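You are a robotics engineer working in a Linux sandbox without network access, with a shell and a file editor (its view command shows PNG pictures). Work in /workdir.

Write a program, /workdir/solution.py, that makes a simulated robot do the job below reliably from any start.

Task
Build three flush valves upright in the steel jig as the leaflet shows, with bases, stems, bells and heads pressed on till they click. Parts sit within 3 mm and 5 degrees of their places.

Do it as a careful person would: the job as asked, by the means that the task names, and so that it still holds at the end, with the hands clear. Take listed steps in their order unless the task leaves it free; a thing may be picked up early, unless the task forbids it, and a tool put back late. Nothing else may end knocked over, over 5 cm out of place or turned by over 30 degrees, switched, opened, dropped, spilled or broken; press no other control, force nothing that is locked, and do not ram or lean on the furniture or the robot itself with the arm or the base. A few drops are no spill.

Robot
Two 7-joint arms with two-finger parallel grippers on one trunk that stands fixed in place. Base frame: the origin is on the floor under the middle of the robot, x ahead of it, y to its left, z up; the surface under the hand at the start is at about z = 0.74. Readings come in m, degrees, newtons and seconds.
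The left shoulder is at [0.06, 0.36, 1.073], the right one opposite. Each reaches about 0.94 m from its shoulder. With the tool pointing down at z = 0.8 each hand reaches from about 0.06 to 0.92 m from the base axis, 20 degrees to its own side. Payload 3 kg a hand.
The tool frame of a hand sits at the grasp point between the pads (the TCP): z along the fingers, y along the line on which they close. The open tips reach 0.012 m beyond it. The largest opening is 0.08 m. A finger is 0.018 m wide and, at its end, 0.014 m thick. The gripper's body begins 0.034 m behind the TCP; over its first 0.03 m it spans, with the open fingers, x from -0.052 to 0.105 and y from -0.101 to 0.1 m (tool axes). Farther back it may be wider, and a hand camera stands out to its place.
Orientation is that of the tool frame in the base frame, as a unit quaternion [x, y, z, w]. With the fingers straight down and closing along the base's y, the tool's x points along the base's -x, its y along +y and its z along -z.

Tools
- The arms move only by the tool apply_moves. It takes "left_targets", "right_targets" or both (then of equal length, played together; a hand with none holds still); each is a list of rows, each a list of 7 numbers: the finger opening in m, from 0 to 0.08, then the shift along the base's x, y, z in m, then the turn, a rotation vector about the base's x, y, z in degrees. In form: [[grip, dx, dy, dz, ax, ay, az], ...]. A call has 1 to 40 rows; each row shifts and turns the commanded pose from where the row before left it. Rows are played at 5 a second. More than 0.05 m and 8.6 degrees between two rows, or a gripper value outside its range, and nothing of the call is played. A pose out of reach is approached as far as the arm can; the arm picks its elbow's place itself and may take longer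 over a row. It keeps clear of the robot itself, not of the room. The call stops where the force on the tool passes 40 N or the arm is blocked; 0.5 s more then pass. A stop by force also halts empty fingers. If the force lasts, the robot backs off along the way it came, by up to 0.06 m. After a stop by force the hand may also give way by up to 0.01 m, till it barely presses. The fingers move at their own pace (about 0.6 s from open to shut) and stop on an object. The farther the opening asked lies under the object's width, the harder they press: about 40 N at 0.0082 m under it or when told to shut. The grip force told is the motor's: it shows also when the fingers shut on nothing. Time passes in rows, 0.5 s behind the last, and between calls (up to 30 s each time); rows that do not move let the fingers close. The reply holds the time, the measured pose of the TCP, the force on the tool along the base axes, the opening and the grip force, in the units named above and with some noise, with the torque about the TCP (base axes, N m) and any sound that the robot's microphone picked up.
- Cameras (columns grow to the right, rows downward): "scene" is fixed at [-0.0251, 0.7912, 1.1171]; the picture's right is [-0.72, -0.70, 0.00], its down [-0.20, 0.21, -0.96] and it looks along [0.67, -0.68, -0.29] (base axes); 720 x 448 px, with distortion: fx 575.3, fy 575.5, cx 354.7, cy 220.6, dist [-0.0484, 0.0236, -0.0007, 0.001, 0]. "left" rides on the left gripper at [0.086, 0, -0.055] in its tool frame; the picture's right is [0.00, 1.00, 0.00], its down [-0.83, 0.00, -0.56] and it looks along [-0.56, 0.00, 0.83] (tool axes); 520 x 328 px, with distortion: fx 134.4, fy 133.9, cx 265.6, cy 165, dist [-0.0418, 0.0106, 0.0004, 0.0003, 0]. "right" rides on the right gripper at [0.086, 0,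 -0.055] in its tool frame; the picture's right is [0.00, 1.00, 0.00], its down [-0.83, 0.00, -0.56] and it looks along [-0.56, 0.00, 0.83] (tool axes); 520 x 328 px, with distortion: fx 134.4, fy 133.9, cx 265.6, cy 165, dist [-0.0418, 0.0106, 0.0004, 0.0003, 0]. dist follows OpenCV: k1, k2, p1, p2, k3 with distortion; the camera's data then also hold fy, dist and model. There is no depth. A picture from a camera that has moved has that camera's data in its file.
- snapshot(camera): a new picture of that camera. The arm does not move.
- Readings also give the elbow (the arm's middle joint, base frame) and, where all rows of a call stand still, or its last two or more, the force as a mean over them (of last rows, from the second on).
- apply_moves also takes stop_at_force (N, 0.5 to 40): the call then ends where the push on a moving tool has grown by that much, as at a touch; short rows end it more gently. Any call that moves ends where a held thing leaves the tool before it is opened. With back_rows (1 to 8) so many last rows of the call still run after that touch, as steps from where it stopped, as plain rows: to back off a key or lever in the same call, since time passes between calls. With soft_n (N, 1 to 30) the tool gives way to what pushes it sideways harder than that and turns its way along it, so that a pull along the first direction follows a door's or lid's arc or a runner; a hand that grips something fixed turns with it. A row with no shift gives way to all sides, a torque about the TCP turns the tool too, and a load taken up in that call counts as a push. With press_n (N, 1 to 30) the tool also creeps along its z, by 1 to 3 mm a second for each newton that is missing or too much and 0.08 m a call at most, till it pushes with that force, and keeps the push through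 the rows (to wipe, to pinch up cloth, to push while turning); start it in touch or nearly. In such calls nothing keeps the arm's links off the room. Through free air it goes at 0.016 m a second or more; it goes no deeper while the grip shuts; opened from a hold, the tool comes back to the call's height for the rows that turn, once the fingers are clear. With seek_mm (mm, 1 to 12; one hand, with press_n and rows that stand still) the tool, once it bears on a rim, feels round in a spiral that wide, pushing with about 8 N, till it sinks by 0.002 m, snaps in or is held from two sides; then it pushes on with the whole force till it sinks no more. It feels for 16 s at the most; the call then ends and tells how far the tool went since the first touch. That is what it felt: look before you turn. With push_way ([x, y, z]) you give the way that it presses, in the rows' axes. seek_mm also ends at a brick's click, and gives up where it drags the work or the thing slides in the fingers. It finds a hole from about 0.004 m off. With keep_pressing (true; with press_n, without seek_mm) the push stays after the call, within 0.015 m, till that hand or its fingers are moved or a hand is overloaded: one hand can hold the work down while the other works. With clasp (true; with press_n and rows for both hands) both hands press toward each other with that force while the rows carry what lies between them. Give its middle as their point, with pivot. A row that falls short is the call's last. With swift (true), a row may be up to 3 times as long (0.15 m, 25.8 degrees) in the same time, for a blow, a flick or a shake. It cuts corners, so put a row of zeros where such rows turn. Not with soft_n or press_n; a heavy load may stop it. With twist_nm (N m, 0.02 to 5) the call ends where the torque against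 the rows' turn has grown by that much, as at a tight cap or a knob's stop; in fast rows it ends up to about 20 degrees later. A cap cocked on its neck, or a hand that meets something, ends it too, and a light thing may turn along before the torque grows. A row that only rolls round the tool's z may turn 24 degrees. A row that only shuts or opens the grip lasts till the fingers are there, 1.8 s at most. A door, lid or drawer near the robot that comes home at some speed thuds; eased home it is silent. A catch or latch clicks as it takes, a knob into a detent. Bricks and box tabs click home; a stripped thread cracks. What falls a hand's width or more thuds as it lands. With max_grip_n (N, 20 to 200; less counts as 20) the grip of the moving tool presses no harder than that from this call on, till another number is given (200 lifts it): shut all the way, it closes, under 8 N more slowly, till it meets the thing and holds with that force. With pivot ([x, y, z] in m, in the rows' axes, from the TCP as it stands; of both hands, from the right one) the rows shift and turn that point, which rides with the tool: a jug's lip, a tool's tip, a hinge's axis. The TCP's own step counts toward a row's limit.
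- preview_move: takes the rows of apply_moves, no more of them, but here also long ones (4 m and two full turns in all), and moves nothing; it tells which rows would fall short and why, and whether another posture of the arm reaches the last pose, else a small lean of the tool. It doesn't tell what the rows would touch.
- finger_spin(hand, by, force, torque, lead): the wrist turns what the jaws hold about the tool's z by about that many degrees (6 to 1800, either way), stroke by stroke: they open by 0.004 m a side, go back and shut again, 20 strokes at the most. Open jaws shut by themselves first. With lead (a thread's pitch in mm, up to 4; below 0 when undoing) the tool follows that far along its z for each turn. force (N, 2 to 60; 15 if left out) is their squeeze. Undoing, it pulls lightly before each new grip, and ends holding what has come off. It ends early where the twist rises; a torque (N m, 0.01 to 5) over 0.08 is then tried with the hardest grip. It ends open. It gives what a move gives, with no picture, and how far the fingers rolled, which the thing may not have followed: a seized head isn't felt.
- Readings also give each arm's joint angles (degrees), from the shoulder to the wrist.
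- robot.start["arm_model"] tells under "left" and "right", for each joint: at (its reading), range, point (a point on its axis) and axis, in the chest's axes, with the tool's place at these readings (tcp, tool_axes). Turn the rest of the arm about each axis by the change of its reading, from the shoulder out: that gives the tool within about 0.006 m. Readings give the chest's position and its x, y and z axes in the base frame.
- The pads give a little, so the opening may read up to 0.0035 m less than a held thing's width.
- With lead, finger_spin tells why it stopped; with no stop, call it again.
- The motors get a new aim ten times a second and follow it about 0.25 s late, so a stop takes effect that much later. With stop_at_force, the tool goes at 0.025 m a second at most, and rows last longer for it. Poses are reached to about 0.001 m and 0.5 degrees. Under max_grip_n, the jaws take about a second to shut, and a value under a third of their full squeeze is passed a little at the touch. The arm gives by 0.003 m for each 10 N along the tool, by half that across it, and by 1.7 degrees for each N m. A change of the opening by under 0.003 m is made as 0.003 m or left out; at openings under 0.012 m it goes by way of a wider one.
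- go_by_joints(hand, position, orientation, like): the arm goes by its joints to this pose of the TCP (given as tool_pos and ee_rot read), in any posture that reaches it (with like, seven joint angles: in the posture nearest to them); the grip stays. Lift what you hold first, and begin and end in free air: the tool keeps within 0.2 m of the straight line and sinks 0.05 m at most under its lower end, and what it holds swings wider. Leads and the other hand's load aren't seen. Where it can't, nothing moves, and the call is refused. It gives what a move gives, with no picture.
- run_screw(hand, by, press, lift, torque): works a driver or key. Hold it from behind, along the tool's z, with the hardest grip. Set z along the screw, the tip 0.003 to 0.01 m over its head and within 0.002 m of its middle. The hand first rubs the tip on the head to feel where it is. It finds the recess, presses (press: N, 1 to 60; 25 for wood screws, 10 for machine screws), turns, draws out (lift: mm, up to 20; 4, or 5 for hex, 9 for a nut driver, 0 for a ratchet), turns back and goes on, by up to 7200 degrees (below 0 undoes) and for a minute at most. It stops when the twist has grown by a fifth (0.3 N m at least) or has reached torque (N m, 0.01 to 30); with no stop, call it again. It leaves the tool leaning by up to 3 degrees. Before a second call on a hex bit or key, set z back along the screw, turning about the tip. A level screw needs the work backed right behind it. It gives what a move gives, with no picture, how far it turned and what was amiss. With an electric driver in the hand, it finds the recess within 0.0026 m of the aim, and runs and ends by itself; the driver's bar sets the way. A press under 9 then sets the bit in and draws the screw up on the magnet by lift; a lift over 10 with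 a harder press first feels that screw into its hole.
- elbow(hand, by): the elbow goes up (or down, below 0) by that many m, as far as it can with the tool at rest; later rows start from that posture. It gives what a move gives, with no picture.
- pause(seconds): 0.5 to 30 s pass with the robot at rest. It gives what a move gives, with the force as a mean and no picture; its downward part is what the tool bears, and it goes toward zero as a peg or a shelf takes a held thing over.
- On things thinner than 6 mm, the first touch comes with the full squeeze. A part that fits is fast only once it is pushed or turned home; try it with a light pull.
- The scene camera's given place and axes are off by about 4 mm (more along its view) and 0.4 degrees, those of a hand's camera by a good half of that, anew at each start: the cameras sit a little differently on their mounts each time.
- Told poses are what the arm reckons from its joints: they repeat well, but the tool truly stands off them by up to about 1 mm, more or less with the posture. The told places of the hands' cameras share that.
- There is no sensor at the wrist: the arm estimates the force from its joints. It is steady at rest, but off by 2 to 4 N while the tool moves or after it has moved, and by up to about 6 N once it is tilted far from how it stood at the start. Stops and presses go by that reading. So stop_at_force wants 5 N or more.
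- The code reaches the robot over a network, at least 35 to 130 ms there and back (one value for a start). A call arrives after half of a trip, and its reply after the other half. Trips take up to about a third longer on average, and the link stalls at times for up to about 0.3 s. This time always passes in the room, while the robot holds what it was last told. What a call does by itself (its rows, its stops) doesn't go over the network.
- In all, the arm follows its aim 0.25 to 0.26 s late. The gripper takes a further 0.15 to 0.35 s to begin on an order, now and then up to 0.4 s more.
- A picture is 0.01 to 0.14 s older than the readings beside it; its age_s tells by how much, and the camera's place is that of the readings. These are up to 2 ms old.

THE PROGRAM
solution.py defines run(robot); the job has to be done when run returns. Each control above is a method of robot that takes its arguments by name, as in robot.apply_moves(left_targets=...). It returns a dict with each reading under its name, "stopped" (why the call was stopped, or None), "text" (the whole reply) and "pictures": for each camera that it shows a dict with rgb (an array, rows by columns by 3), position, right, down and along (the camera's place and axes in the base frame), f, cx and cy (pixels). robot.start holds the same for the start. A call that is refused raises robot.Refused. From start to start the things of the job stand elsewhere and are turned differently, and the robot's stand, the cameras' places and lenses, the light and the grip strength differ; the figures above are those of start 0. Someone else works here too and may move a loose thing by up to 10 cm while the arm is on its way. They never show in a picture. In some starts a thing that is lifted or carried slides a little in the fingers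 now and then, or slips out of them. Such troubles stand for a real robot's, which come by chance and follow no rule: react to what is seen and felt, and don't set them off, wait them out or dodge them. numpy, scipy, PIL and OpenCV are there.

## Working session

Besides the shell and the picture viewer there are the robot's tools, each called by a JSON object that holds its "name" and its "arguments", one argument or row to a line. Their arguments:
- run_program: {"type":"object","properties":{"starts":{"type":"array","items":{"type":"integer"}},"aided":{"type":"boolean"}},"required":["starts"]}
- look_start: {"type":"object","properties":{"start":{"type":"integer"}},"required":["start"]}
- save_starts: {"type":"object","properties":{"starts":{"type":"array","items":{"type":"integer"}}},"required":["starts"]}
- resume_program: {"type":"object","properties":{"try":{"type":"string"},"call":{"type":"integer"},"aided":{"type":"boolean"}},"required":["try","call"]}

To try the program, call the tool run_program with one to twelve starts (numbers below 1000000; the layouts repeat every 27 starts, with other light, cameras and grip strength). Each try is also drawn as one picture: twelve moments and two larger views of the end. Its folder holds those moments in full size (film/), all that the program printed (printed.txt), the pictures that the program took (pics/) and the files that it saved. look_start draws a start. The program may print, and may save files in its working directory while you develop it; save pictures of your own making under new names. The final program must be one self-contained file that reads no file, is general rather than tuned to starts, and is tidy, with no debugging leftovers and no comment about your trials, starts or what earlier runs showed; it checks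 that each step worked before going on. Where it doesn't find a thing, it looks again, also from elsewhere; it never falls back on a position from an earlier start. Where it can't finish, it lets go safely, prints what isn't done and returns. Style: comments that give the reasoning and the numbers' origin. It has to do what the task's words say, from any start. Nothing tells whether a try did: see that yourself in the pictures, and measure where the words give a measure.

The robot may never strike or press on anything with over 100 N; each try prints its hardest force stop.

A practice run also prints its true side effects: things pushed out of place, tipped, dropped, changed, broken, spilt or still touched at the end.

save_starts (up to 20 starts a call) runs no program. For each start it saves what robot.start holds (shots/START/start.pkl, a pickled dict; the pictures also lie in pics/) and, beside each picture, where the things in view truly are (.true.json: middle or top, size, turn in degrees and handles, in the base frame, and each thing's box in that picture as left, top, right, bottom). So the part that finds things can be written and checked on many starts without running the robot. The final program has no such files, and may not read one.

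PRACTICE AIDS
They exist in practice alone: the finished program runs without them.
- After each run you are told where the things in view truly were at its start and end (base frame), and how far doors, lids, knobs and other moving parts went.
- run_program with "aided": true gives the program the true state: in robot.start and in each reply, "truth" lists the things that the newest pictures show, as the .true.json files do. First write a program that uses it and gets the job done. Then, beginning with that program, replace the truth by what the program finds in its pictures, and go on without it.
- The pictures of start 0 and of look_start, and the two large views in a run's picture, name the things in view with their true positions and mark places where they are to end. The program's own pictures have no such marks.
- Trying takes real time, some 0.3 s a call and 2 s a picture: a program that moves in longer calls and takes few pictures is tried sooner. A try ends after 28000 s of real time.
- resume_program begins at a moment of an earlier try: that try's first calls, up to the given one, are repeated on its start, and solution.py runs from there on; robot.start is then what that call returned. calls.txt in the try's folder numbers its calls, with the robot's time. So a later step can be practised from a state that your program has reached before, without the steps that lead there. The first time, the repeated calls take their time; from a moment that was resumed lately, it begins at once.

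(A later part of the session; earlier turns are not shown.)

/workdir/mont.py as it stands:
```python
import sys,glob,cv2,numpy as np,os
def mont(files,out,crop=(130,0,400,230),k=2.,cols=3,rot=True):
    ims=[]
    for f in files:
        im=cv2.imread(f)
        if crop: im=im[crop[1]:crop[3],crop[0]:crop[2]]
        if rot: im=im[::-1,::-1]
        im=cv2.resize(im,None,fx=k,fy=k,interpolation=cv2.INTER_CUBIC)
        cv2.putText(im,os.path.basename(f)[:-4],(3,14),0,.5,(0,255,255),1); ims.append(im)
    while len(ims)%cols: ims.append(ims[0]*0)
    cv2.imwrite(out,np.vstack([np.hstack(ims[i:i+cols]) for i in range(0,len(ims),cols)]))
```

View /workdir/pics/m258.png

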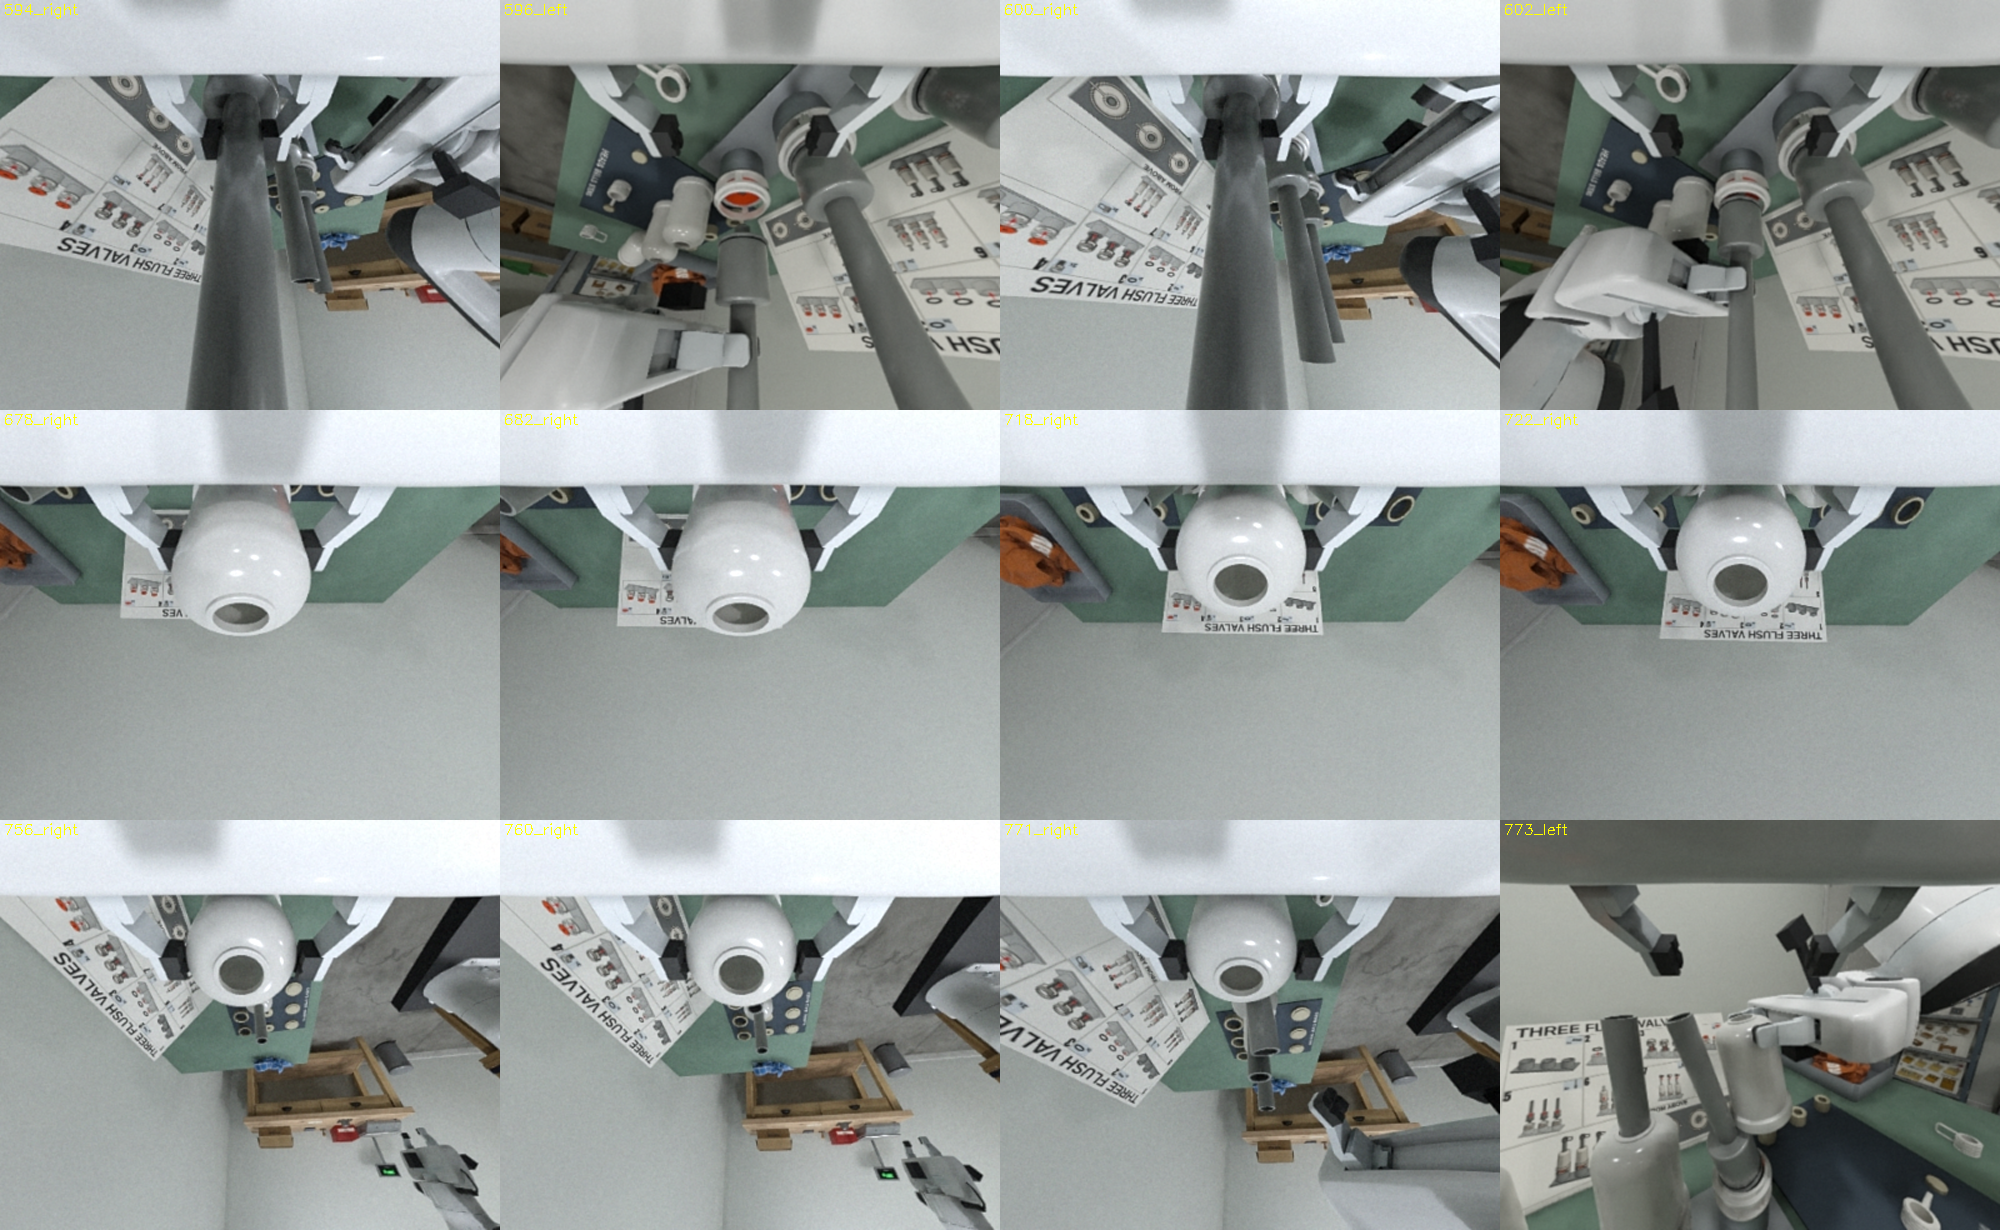

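View /workdir/runs/057_start258/film/06_1007s.png

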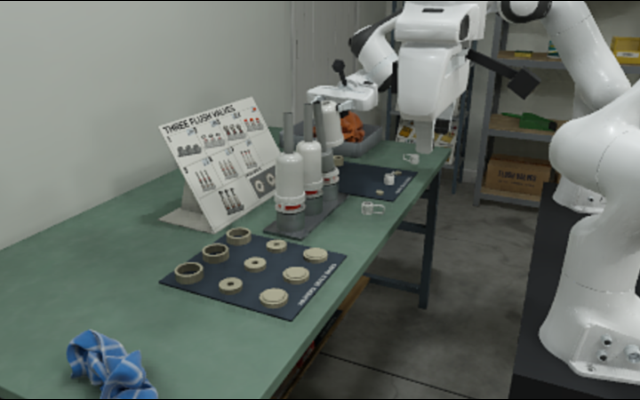

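```bash
cd /workdir && python - <<'E'
from mont import mont
p='runs/057_start258/pics/'
mont([p+x+'.png' for x in '618_right 624_right 638_right 642_right 645_right 648_right 651_right 654_right 696_right 736_right 739_right 752_right'.split()],'pics/m258.png',crop=None,k=1.0,cols=4)
E
sed -n 703,722p runs/057_start258/calls.txt; grep -n "def put_stem" -A90 src/p_job.py | head -150
```

```text
703 994.3 s snapshot
704 995.4 s apply_moves
705 996.6 s apply_moves
706 997.6 s pause
707 997.7 s snapshot
708 998.8 s apply_moves
709 999.5 s apply_moves
710 1000.3 s apply_moves
711 1005.8 s apply_moves
712 1006.9 s apply_moves
713 1008.0 s apply_moves
714 1010.2 s go_by_joints
715 1012.1 s go_by_joints
716 1013.1 s pause
717 1013.2 s snapshot
718 1014.3 s pause
719 1014.3 s snapshot
720 1017.1 s apply_moves
721 1017.9 s apply_moves
722 1018.7 s apply_moves
```

View /workdir/pics/m258.png

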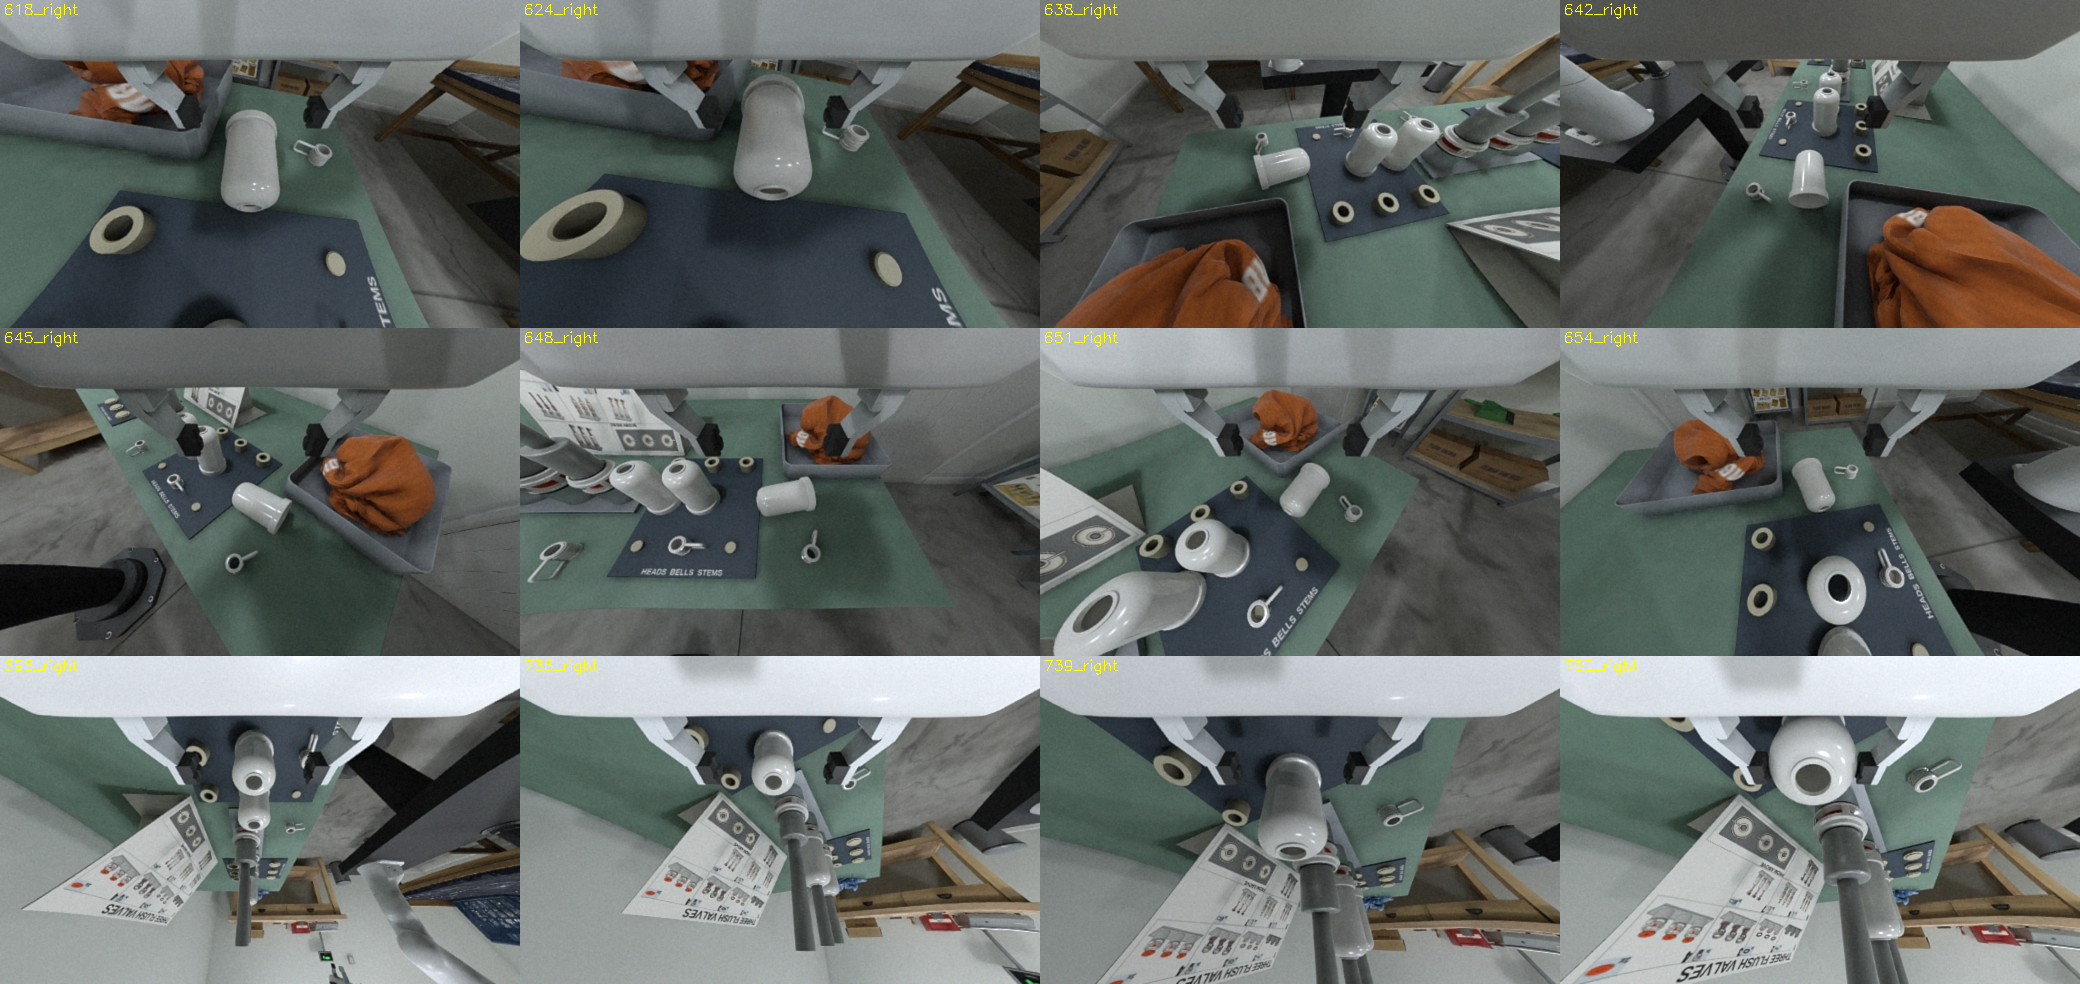

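```bash
cd /workdir && grep -n "    def " src/p_job.py; wc -l src/*.py
```

```text
10:    def __init__(self, robot):
18:    def approach(self, hold):
25:    def home_in(self, part, hold):
47:    def close_on(self, part, hold, T):
79:    def refute(self, part, reason):
83:    def wedged(self, part):
98:    def take(self, part, hold):
116:    def measure(self):
134:    def bring(self, place, watched=False):
153:    def aim(self, goal):
160:    def height_over(self, goal):
163:    def sight(self, socket):
179:    def descend(self, goal, enough):
192:    def press(self, seat, clicks):
208:    def insert(self, socket):
235:    def withdraw(self, *things, over=TABLE):
246:    def let_go(self, opening):
254:    def set_down(self, place):
277:    def clings(self, held, views, rival):
283:    def fix(self, place, socket):
301:    def turn_head(self, head, degrees):
314:    def true_up(self, socket):
331:    def advance(self, kind, socket):
354:    def recover(self, look):
377:    def attempt(self, step):
394:    def build(self):
416:    def finish(self):
   110 src/a_base.py
   166 src/b_shape.py
    58 src/c_parts.py
   168 src/d_view.py
    93 src/e_fit.py
   233 src/f_find.py
    99 src/g_grasp.py
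    87 src/k_chain.py
   307 src/l_plan.py
   148 src/m_arm.py
   277 src/n_scene.py
   439 src/p_job.py
  2185 total
```

```bash
cd /workdir && python - <<'E'
from mont import mont
p='runs/057_start258/pics/'
mont([p+x+'.png' for x in '752_right 756_right 760_right 771_right'.split()],'pics/m258.png',crop=(190,0,340,200),k=3.3,cols=4)
E
```

```text
(no output)
```

View /workdir/pics/m258.png

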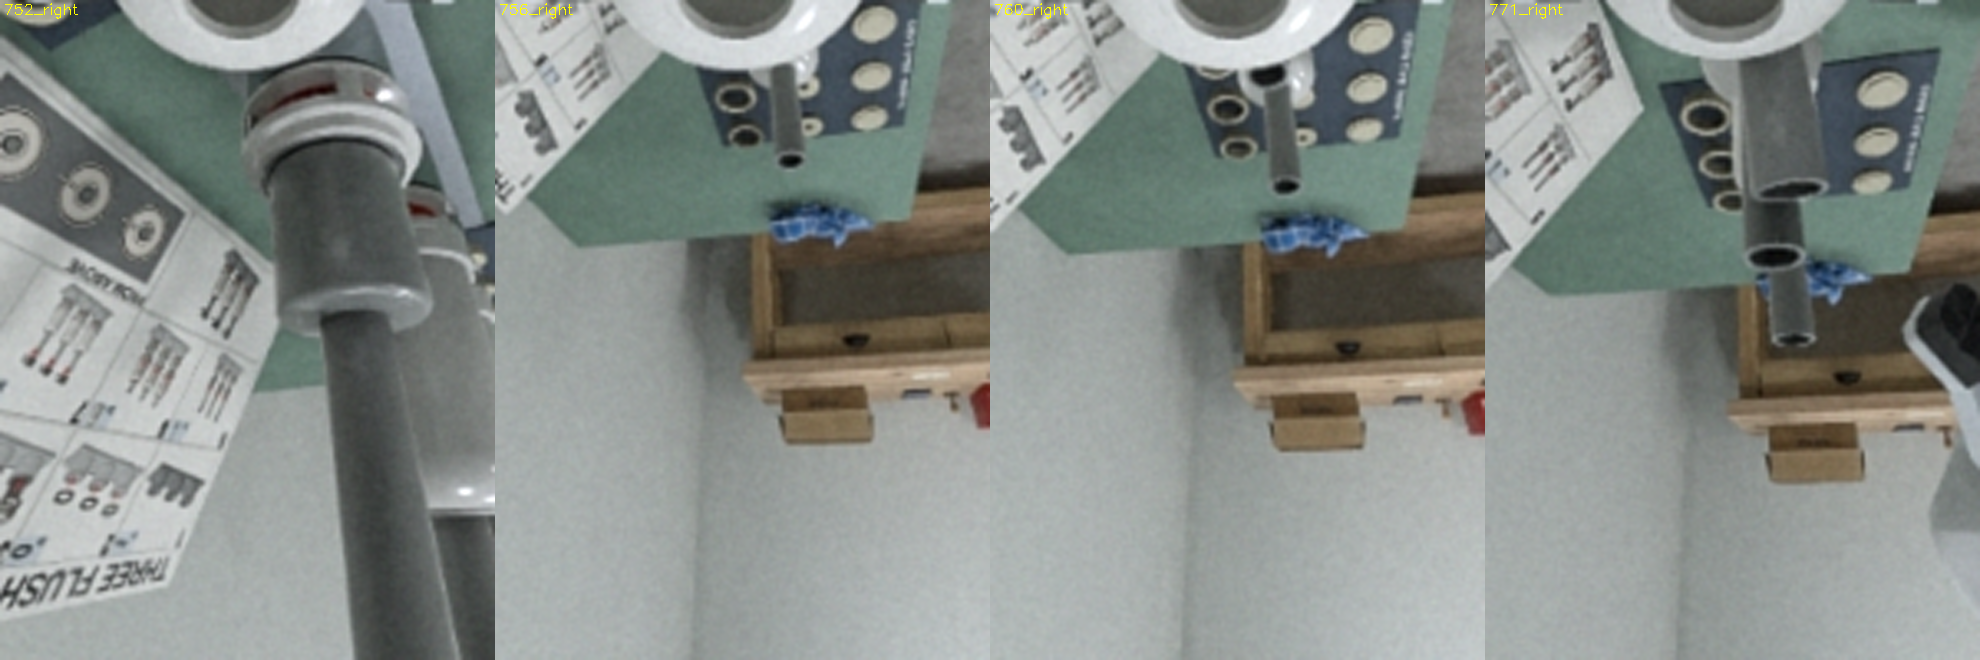

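```bash
cd /workdir && cat src/p_job.py
```

```text
# ---------------------------------------------------------------- the job

FIRM = 4                                        # N; a grip reads up to 2 N on nothing, and over 6 N on a rigid part
RETRIES = [0 * X, 0 * X, *turn(Z, [90, 270, 30, 210, 150, 330]) @ X * 3 * MM]        # offsets for a part that won't go in; seats forgive 2 mm


class Job:
    """Takes the parts to their seats, checks each step, and recovers from what goes wrong."""

    def __init__(self, robot):
        self.bench = Bench(robot)
        self.world, self.arm = self.bench.world, self.bench.arms[0]
        self.heading = None                     # the hold that the hand is on its way to
        self.remarks = []

    # ------------------------------------------------------------ taking

    def approach(self, hold):
        """Bring the open hand to where its straight way to a hold begins."""
        self.arm, self.heading = hold.arm, hold
        self.bench.use(hold.arm)
        hold.arm.fingers(hold.opening)
        hold.arm.travel(self.world, hold.empty.q, hold.empty.poses[-1])

    def home_in(self, part, hold):
        """Come near a part, looking at it on the way. Returns the tool pose that suits where it really lies."""
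        arm, kind, known = self.arm, part.shape, self.world.without(part).things
        planned, views, stops, motion = Thing(kind, part.pose), [], hold.empty.poses[::-1], np.eye(4)
        for T in stops + [shifted(hold.pose, 0.04 * unit(pos(stops[-1]) - pos(hold.pose)))]:
            if views and arm.feel(motion @ T, 14, 0.012):
                raise Trouble(f"the hand met something on the way to the {kind.name}")
            views.append(arm.look())
            seen = level(refind(planned, views, known, at_rest(planned)))
            latest, count = support(seen, visible_edges(seen, views[-1:], known))
            note("seen", self, seen, views, planned.pose, latest, count)
            if seen.seen > 25:
                part.pose = pose(pos(seen.pose), frame(axis(seen.pose), axis(planned.pose, 0))) if kind.round else seen.pose
            motion = part.pose @ inv(planned.pose)
            astray = norm(pos(motion @ hold.pose) - pos(hold.pose)) > 0.007 or norm(rotvec(rot(motion))) > np.radians(12)
            if count > 25 and (latest < 0.25 or seen.support < (0.45 if astray else 0.3) or not colour_suits(seen, views[-1:])):
                self.refute(part, "is not where it was")
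            if astray:
                self.heading = None
                raise Hindrance(f"the {kind.name} lies otherwise than planned for")
        return motion @ hold.pose

    def close_on(self, part, hold, T):
        """Feel the way to the tool pose T and grip. Tells whether the part is between the fingers."""
        arm = self.arm
        if part.shape is BASE and angle(axis(T), -axis(part.pose)) < 5:
            # The ring is only 8 mm high. The tips feel for the flange below it, and stay just clear: they lengthen as they shut.
            arm.feel(shifted(T, -0.003 * axis(T)), 7)
            arm.fingers(hold.width + 0.005)
            arm.feel(shifted(T, 0.005 * axis(T)), 6, 0.002)
            T = shifted(T, np.clip(dot(pos(arm.pose) - pos(T), axis(T)) - 1.2 * MM, -1.5 * MM, 3 * MM) * axis(T))
        touched = arm.feel(T, 7)
        if norm(pos(arm.pose) - pos(T)) > 0.004:
            touched = arm.feel(T, 10)
        if norm(pos(arm.pose) - pos(T)) > 0.004:
            raise Trouble(f"the fingers met something on the way to the {part.shape.name}")
        if not touched:
            arm.settle(T)
        for _ in range(3):
            arm.fingers(hold.width - SEATS[part.shape].squeeze)
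            arm.rows(np.zeros((2, 6)))
            note("grip", arm, part, T)
            excess = arm.gap - hold.width + MM                  # the pads give by about 1 mm
            if -0.004 < excess < 0.003 and arm.squeeze > FIRM:
                return True
            if part.shape is WASHER and excess < 0:             # off its peg it gives under 0.25 N a mm, so only a picture can tell
                arm.fingers(arm.grip - 0.003)
                return True
            arm.fingers(hold.opening)
            if excess < 0:
                break
            arm.rows([np.r_[1.5 * MM * (axis(part.pose) if part.shape is BASE else Z), 0, 0, 0]])      # a tip has caught a flange or a holder
        return False

    def refute(self, part, reason):
        self.bench.doubt(part)
        raise Trouble(f"the {part.shape.name} {reason}")

    def wedged(self, part):
        """Whether the gripped part goes through the tray's wall and bears the tray with it. A part weighs under 1 N.

        The trial lift ends with a step down, as the grip did, since the force reading depends on the last move."""
        arm, spine = self.arm, carry(part.pose, np.linspace(0 * Z, part.shape.high[2] * Z, 120))
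        if not any(thing.shape is TRAY and thing.distance(spine).min() < MM for thing in self.world.things):
            return False
        rest, T = arm.force[2], arm.pose
        for height in (0.02, 0.015):
            arm.line(shifted(T, height * Z), 0.005)
        weight = rest - arm.force[2]
        arm.line(T, 0.005)
        note("weight", weight)
        return weight > 2

    def take(self, part, hold):
        """Grip a part and lift it into free air."""
        self.approach(hold)
        if not self.close_on(part, hold, self.home_in(part, hold)):
            self.refute(part, "did not come between the fingers")
        arm, shift, self.heading = self.arm, pos(self.arm.pose) - pos(hold.pose), None
        if self.wedged(part):
            self.bench.loose.remove(part)       # from now on just a thing to keep clear of
            self.remarks.append(f"A {part.shape.name} is wedged in the tray's wall, and was left there.")
            self.let_go(hold.opening)
            raise Hindrance(f"the {part.shape.name} does not come free")
        self.bench.remove(part)
        arm.held = SimpleNamespace(shape=part.shape, pose=inv(arm.pose) @ part.pose, width=arm.gap, opening=hold.opening,
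                                   firm=arm.squeeze > FIRM)
        turned = rot(arm.pose)
        for T in hold.lifting.poses:
            arm.line(pose(pos(T) + shift, turned), 0.012)

    def measure(self):
        """See how the part sits in the fingers, also with the other arm if that is watching. Returns the pictures."""
        arm = self.arm
        views = [arm.look()] + [other.look() for other in self.bench.arms if other is not arm and not other.parked]
        known, doubt = self.world.things + [arm.hand], in_hand(arm.part, arm.pose)
        part = refind(arm.part, views, known, doubt)
        for wider in (3, 8) * arm.held.firm:    # it may have swung far round
            if part.support < 0.3 and (other := refind(arm.part, views, known, doubt / wider ** 2)).support > part.support + 0.15:
                part = other
        note("held", arm, part, views)
        if not arm.held.firm and (part.support < 0.2 or not colour_suits(part, views[:1])):
            arm.held = None
            raise Trouble(f"the {part.shape.name} is not in the fingers")
        arm.held.pose = inv(arm.pose) @ part.pose
        return views

    # ------------------------------------------------------------ putting

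    def bring(self, place, watched=False):
        """Carry the part to above its place; if it has slid in the fingers, by a way that suits that."""
        arm, goal, arrived = self.arm, place.part.pose, False
        for _ in range(6):
            self.measure()
            if apart(arm.held.shape, arm.held.pose, place.grip) > 0.008:
                self.bench.use(arm)
                place, arrived = self.bench.planner().place_held(arm, [goal]), False
                if place is None:
                    break
            if arrived:
                arm.line(shifted(self.aim(goal), self.height_over(goal) * Z), 0.01)
                return
            self.heading, arrived = place, True
            arm.travel(self.world, place.lowering.q, place.lowering.poses[-1])
            if watched:
                self.bench.post(arm, goal)
        raise Hindrance(f"the {arm.held.shape.name} has slid too far in the fingers")

    def aim(self, goal):
        """The tool pose that brings the held part to the goal; a round part keeps its spin."""
        held = self.arm.held
        if held.shape.round:
            goal = pose(pos(goal), frame(axis(goal), axis(self.arm.part.pose, 0)))
        return goal @ inv(held.pose)

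    def height_over(self, goal):
        return pos(self.arm.part.pose)[2] - pos(goal)[2]

    def sight(self, socket):
        """The held part's seat as the pictures show it beside the part, so that the arm's and the cameras' errors cancel."""
        views = self.measure()
        arm, part = self.arm, self.arm.part
        seat, under = self.bench.seat(part.shape, socket), self.bench.under(part.shape, socket)
        seen, lean = Thing(under.shape, under.pose), 0.5 if under.shape is STEM else 0.01       # a stem stands loose in its base
        for view in views[1:]:
            view.mount = view.mount.loosened()
        fit([part, seen], views, self.world.without(under).things + [part, seen, arm.hand], (4, 3, 2, 2),
            [in_hand(part, arm.pose), doubt_of((1.2, 1.2, 0.1), (lean, lean, 0.01))], [view.mount for view in views[1:]])
        mouth = pos(seat) + SEATS[part.shape].entry * Z
        shift = carry(seen.pose @ inv(under.pose), mouth[None])[0] - mouth
        note("sight", arm, seen, part, views, shift)
        arm.held.pose = inv(arm.pose) @ part.pose
        return shifted(seat, shift * (seen.support > 0.25))

    def descend(self, goal, enough):
        """Down by feel till the part is within `enough` of the goal's height, or blocked. Tells which."""
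        arm = self.arm
        for _ in range(6):
            before = self.height_over(goal)
            arm.feel(shifted(arm.pose, -(before + 0.006) * Z), 8, 0.005 if before > 0.04 else 0.002)
            note("touch", arm, goal)
            if self.height_over(goal) < enough:
                return True
            if self.height_over(goal) > before - MM:
                break
        return False

    def press(self, seat, clicks):
        """Push harder and harder till it clicks. The fits take up to 25 N, the reading is off by up to 6 N,
        and the arm gives by up to 0.8 mm a newton."""
        arm, rest = self.arm, self.arm.force[2]
        for newtons in (27, 33, 36):
            if arm.clicks > clicks:
                break
            arm.line(shifted(arm.pose, -(self.height_over(seat) + 0.028) * Z), 0.0012,
                     stop_at_force=float(np.clip(newtons - arm.force[2], 10, 39)), may_stop=True)
            note("press", arm, seat)
            for _ in range(4):
                if (push := arm.force[2] - rest) > 4:
                    arm.rows([[0, 0, push * 0.4 * MM, 0, 0, 0]])
        if arm.clicks > clicks and self.height_over(seat) > 0.004:      # the robot has backed off, and lifted the valve
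            self.descend(seat, 0.004)

    def insert(self, socket):
        """Lower the held part into its seat, and press it till it clicks if it is one that does."""
        arm, kind = self.arm, self.arm.held.shape
        spec, seat, clicks = SEATS[kind], self.bench.seat(kind, socket), arm.clicks
        height = spec.entry + 0.005
        arm.line(shifted(self.aim(seat), height * Z), 0.01)
        for attempt, offset in enumerate(RETRIES):
            if attempt == 1 and kind is not STEM:
                self.bench.post(arm, seat)
            seat = self.sight(socket)
            above = shifted(self.aim(seat), offset + height * Z)
            if angle(axis(above), axis(arm.pose)) > 0.4 or angle(axis(above, 0), axis(arm.pose, 0)) > 0.4 or norm(pos(above) - pos(arm.pose)) > 0.002:
                arm.feel(above, 15)
            arm.settle(above, pos(arm.held.pose))
            note("above", arm, seat)
            if self.descend(seat, spec.drop + spec.fit + 0.002):
                if not spec.fit:
                    return
                self.press(seat, clicks)
            if arm.clicks > clicks:
                return
            height = self.height_over(seat) + 0.008
            arm.line(shifted(arm.pose, 0.008 * Z), 0.003)
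        if kind is HEAD and arm.gap > 0.05:     # it was taken lying on its side, and its ends have been mistaken
            arm.held.pose = arm.held.pose @ TURNED_OVER
        raise Trouble(f"the {kind.name} does not go home")

    def withdraw(self, *things, over=TABLE):
        """Back the hand out into free air, past these things too."""
        arm = self.arm
        load = moved(arm.held.pose, arm.held.shape.skin) if arm.held else None
        leads = [[0.02 * Z], [0.03 * unit(Z - axis(arm.pose))]] if arm.held else empty_leads(arm.pose)
        way = way_out(arm, self.world.including(*things), arm.pose, arm.q, arm.gap, leads, load, True, over)
        if way is None:
            arm.feel(shifted(arm.pose, 0.06 * unit(Z - axis(arm.pose) * (not arm.held))), 15)
        for T in way.poses if way else ():
            arm.line(T, 0.012)

    def let_go(self, opening):
        """Open the fingers and back out."""
        parts, self.arm.held, self.heading = [self.arm.part] if self.arm.held else [], None, None
        self.arm.fingers(opening)
        with contextlib.suppress(Hindrance):
            self.bench.use(self.arm)
        self.withdraw(*parts)

    def set_down(self, place):
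        """Put the held part on the bench, and see where it comes to rest."""
        arm, goal = self.arm, place.part.pose
        self.bring(place)
        arm.line(shifted(self.aim(goal), 0.012 * Z), 0.01)
        self.descend(goal, 0.004)
        part = Thing(arm.held.shape, shifted(arm.part.pose, (TABLE - carry(arm.part.pose, arm.held.shape.dots)[:, 2].min()) * Z))
        held, release = arm.held, arm.pose
        self.let_go(held.opening)
        for _ in range(5):
            views = [arm.look()]
            seen = level(refind(level(part), views, self.world.things, at_rest(part)))
            note("placed", arm, seen, views, part.pose)
            if self.clings(held, views, seen.support):          # hung just over the bench, it is drawn off by its own weight
                arm.feel(shifted(release, 0.004 * Z))
                arm.call(arm.robot.pause, seconds=30)
                self.withdraw(part)
            elif seen.support > 0.35 and colour_suits(seen, views):
                return self.bench.add(seen)
            else:
                break
        raise Trouble(f"the {part.shape.name} is not where it was put")

    def clings(self, held, views, rival):
        """Whether a part that was let go shows on one of the open fingers, and more clearly than where it was put."""
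        arm = self.arm
        parts = [Thing(held.shape, shifted(arm.pose @ held.pose, side * (arm.gap - held.width) / 2 * axis(arm.pose, 1))) for side in (-1, 1)]
        return any(refind(part, views, self.world.things, in_hand(part, arm.pose)).support > max(0.4, rival + 0.15) for part in parts)

    def fix(self, place, socket):
        """Seat the held part and let go. A click shows that it is home; a ring is looked at."""
        kind, opening = self.arm.held.shape, self.arm.held.opening
        self.bring(place, kind is STEM)         # a stem's pin has the least play, and is far from the fingers
        clicks = self.arm.clicks
        try:
            self.insert(socket)
        except Trouble:
            if not SEATS[kind].fit or self.arm.clicks == clicks:        # what has clicked must never be lifted again
                raise
        if SEATS[kind].fit:
            self.bench.install(kind, socket)
        self.let_go(opening)
        if not SEATS[kind].fit:
            self.bench.inspect(kind, socket)
        if (kind, socket) not in self.bench.built:
            raise (Trouble if kind in self.bench.lacking() else Hindrance)(f"the {kind.name} has missed its seat")

    def turn_head(self, head, degrees):
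        """Turn a head that is already on, by its sleeve."""
        world = self.bench.planner().world.without(head)
        options = sorted((hold for arm in self.bench.arms for hold in holds(arm, world, HEAD, head.pose)), key=lambda hold: hold.cost)
        hold = next((hold for hold in options if hold.empty), None)
        if hold:
            self.approach(hold)
            for T in hold.empty.poses[-2::-1]:
                hold.arm.line(T, 0.012)
            if self.close_on(head, hold, hold.pose):
                hold.arm.line(about(pos(head.pose), pose(0 * Z, turn(Z, degrees))) @ hold.arm.pose)
            self.let_go(hold.opening)

    def true_up(self, socket):
        """Look at a finished valve. Its head shows whether it stands right; a loop that points astray is turned."""
        head, seat = self.bench.built[HEAD, socket], self.bench.seat(HEAD, socket)
        for last in (False, False, True):
            views = self.bench.look_around(pos(seat) + 0.02 * axis(seat, 0), -0.03, 1.1)
            seen = refind(Thing(HEAD, seat), views, self.world.without(head).things, doubt_of((2, 2, 1), (1, 1, 10), lever=pos(seat) - head.middle))
            astray = np.degrees(rotvec(rot(seen.pose) @ rot(seat).T)[2])
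            note("head", seen, views, seat)
            if seen.support < 0.3 or abs(astray) < 2.5 or last:
                break
            head.pose = seen.pose
            self.turn_head(head, -astray)
        if seen.support < 0.3 or abs(astray) > 5 or norm(pos(seen.pose) - pos(seat)) > 0.004:
            self.remarks.append(f"Valve {SOCKETS.index(socket) + 1} from the left does not look right.")

    # ------------------------------------------------------------ the order of work

    def advance(self, kind, socket):
        """Make one move towards seating a part of this kind. False if there is none to make."""
        bench, seat = self.bench, self.bench.seat(kind, socket)
        for part in bench.in_the_way(kind, socket)[:1]:
            if part.shape is kind and not SEATS[kind].fit and norm((part.middle - pos(seat))[:2]) < 0.012:     # a ring may have fallen home by itself
                bench.remove(part)
                bench.inspect(kind, socket)
        if (kind, socket) in bench.built or kind in bench.lacking().keys() - bench.lost:
            return True
        parts = bench.in_the_way(kind, socket)[:1] or [part for part in bench.loose if part.shape is kind]
        if parts and parts[0].shape is not kind:
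            move, arrives = bench.planner().aside(parts[0]), False
        else:
            move, arrives = bench.planner().towards(parts, shifted(seat, SEATS[kind].drop * Z))
        note("plan", move, arrives)
        if move:
            self.take(move.part, move.pick)
            if arrives:
                self.fix(move.place, socket)
            else:
                self.set_down(move.place)
        return bool(move)

    def recover(self, look):
        """Free the hand, and look at the place again if something may have moved."""
        arm, point = self.arm, pos(self.arm.pose)
        if self.heading:
            self.world.shunned.append(self.heading.pose)
        self.heading = None
        with contextlib.suppress(Hindrance):
            self.bench.use(arm)
        if arm.held:
            self.withdraw()
            self.bench.use(arm)
            self.measure()
            planner = self.bench.planner()
            place = planner.place_held(arm, planner.free_places(arm.held.shape, arm))
            if place is None:
                raise Trouble(f"there is no place to put the {arm.held.shape.name} down")
            self.set_down(place)
        elif arm.grip < arm.gap + 0.004:
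            arm.fingers(arm.gap + 0.012)
        self.withdraw(over=0.98 if look else TABLE)
        if look:
            self.bench.search(point)

    def attempt(self, step):
        """Do a step, and clear up after it if it fails. Returns what the step does, or None."""
        try:
            return step()
        except Trouble as trouble:
            print(f"Not this time: {trouble}.")
            note("trouble", self, trouble)
            look = not isinstance(trouble, Hindrance)
        for _ in range(3):
            try:
                return self.recover(look)
            except Trouble as trouble:
                print(f"While clearing up: {trouble}.")
                note("trouble", self, trouble)
                look = True
        raise Trouble("the hand can't be freed")

    def build(self):
        """The leaflet's steps in their order: three washers, three bases, three seals, three stems, three bells, three heads."""
        bench = self.bench
        for kind in KINDS:
            effort = dict.fromkeys(bench.open_sockets(kind), 0)         # moves spent on each socket; one is the rule
            while sockets := [socket for socket in bench.open_sockets(kind) if effort[socket] < 12]:
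                if bench.lacking().keys() - bench.lost:
                    self.attempt(functools.partial(bench.search, pos(bench.jig.pose)))
                socket = min(sockets, key=lambda socket: effort[socket] // 6)
                stuck = self.attempt(functools.partial(self.advance, kind, socket)) is False
                effort[socket] += 6 if stuck else 1
                if stuck:
                    self.world.shunned.clear()
                    bench.lost.discard(kind)
                    for part in [part for part in bench.loose if part.shape is kind]:       # it may lie otherwise, or not be there at all
                        if part in bench.loose:
                            bench.doubt(part)
                            self.attempt(functools.partial(bench.search, part.middle))
        for socket in SOCKETS:
            if (HEAD, socket) in bench.built:
                self.attempt(functools.partial(self.true_up, socket))

    def finish(self):
        """Leave the hands empty and clear, and say what is not done."""
        with contextlib.suppress(Trouble):
            if self.arm.held:
                self.arm.feel(shifted(self.arm.pose, (TABLE - pos(self.arm.pose)[2]) * Z), 6)
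                self.let_go(self.arm.held.opening)
        for arm in self.bench.arms:
            with contextlib.suppress(Trouble):
                self.bench.use(arm)
        for number, socket in enumerate(SOCKETS, 1):
            if undone := [kind.name for kind in KINDS if (kind, socket) not in self.bench.built]:
                self.remarks.append(f"Valve {number} from the left lacks its {', '.join(undone)}.")
        print("\n".join(self.remarks) or "All three valves are built.")


def run(robot):
    job = Job(robot)
    try:
        job.bench.survey()
        note("survey", job.bench)
        job.build()
    except Trouble as trouble:
        print(f"Giving up: {trouble}.")
    job.finish()
```

```bash
cd /workdir; cat ev.sh; sed -n 548,568p runs/057_start258/calls.txt | tr '\n' ';'; ls runs/057_start258
```

```text
#!/bin/bash
# ev.sh RUN START FROM TO : main events
grep -E " (INJECT|found|plan|TROUBLE|inspect|placed|STOPPED|HEARD) " runs/$(printf %03d $1)_start$2/log.txt | grep -vE "snap$|left the tool|slipped" | awk -v a=${3:-0} -v b=${4:-99999} '$1>=a && $1<=b' | sed 's/ real [0-9]* s//;s/plan ----- /P /;s/trouble TROUBLE/T/;s/  */ /g' | cut -c1-${5:-120}
548 749.9 s snapshot;549 751.0 s pause;550 751.2 s snapshot;551 752.4 s apply_moves;552 754.0 s apply_moves;553 755.1 s pause;554 755.1 s snapshot;555 756.2 s pause;556 756.3 s snapshot;557 757.6 s apply_moves;558 758.4 s apply_moves;559 759.1 s apply_moves;560 761.4 s apply_moves;561 764.5 s apply_moves;562 766.3 s apply_moves;563 768.4 s go_by_joints;564 771.4 s go_by_joints;565 773.1 s apply_moves;566 774.1 s apply_moves;567 777.1 s apply_moves;568 779.7 s go_by_joints;calls.txt
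film
film.png
pics
printed.txt
solution.py
```

```bash
cd /workdir && cat > solution.py <<'E'
import numpy as np
def show(tag, r):
    print(tag, np.round(r.get('right_tool_pos', [0]), 4), np.round(r.get('right_wrist_force', [0]), 1), r.get('right_finger_gap'), r.get('stopped'))
    for t in r.get('truth') or []:
        if 'stem' in str(t.get('name')) or 'bell' in str(t.get('name')):
            print('   ', {k: v for k, v in t.items() if k != 'box'})
def run(robot):
    show('start', robot.start)
    show('scene', robot.snapshot(camera='scene'))
    for i in range(4):
        r = robot.apply_moves(right_targets=[[0.0625, 0, 0, -0.005, 0, 0, 0]] * 4, stop_at_force=8)
        show('down', r)
        show('scene', robot.snapshot(camera='scene'))
E
```

```text
(no output)
```

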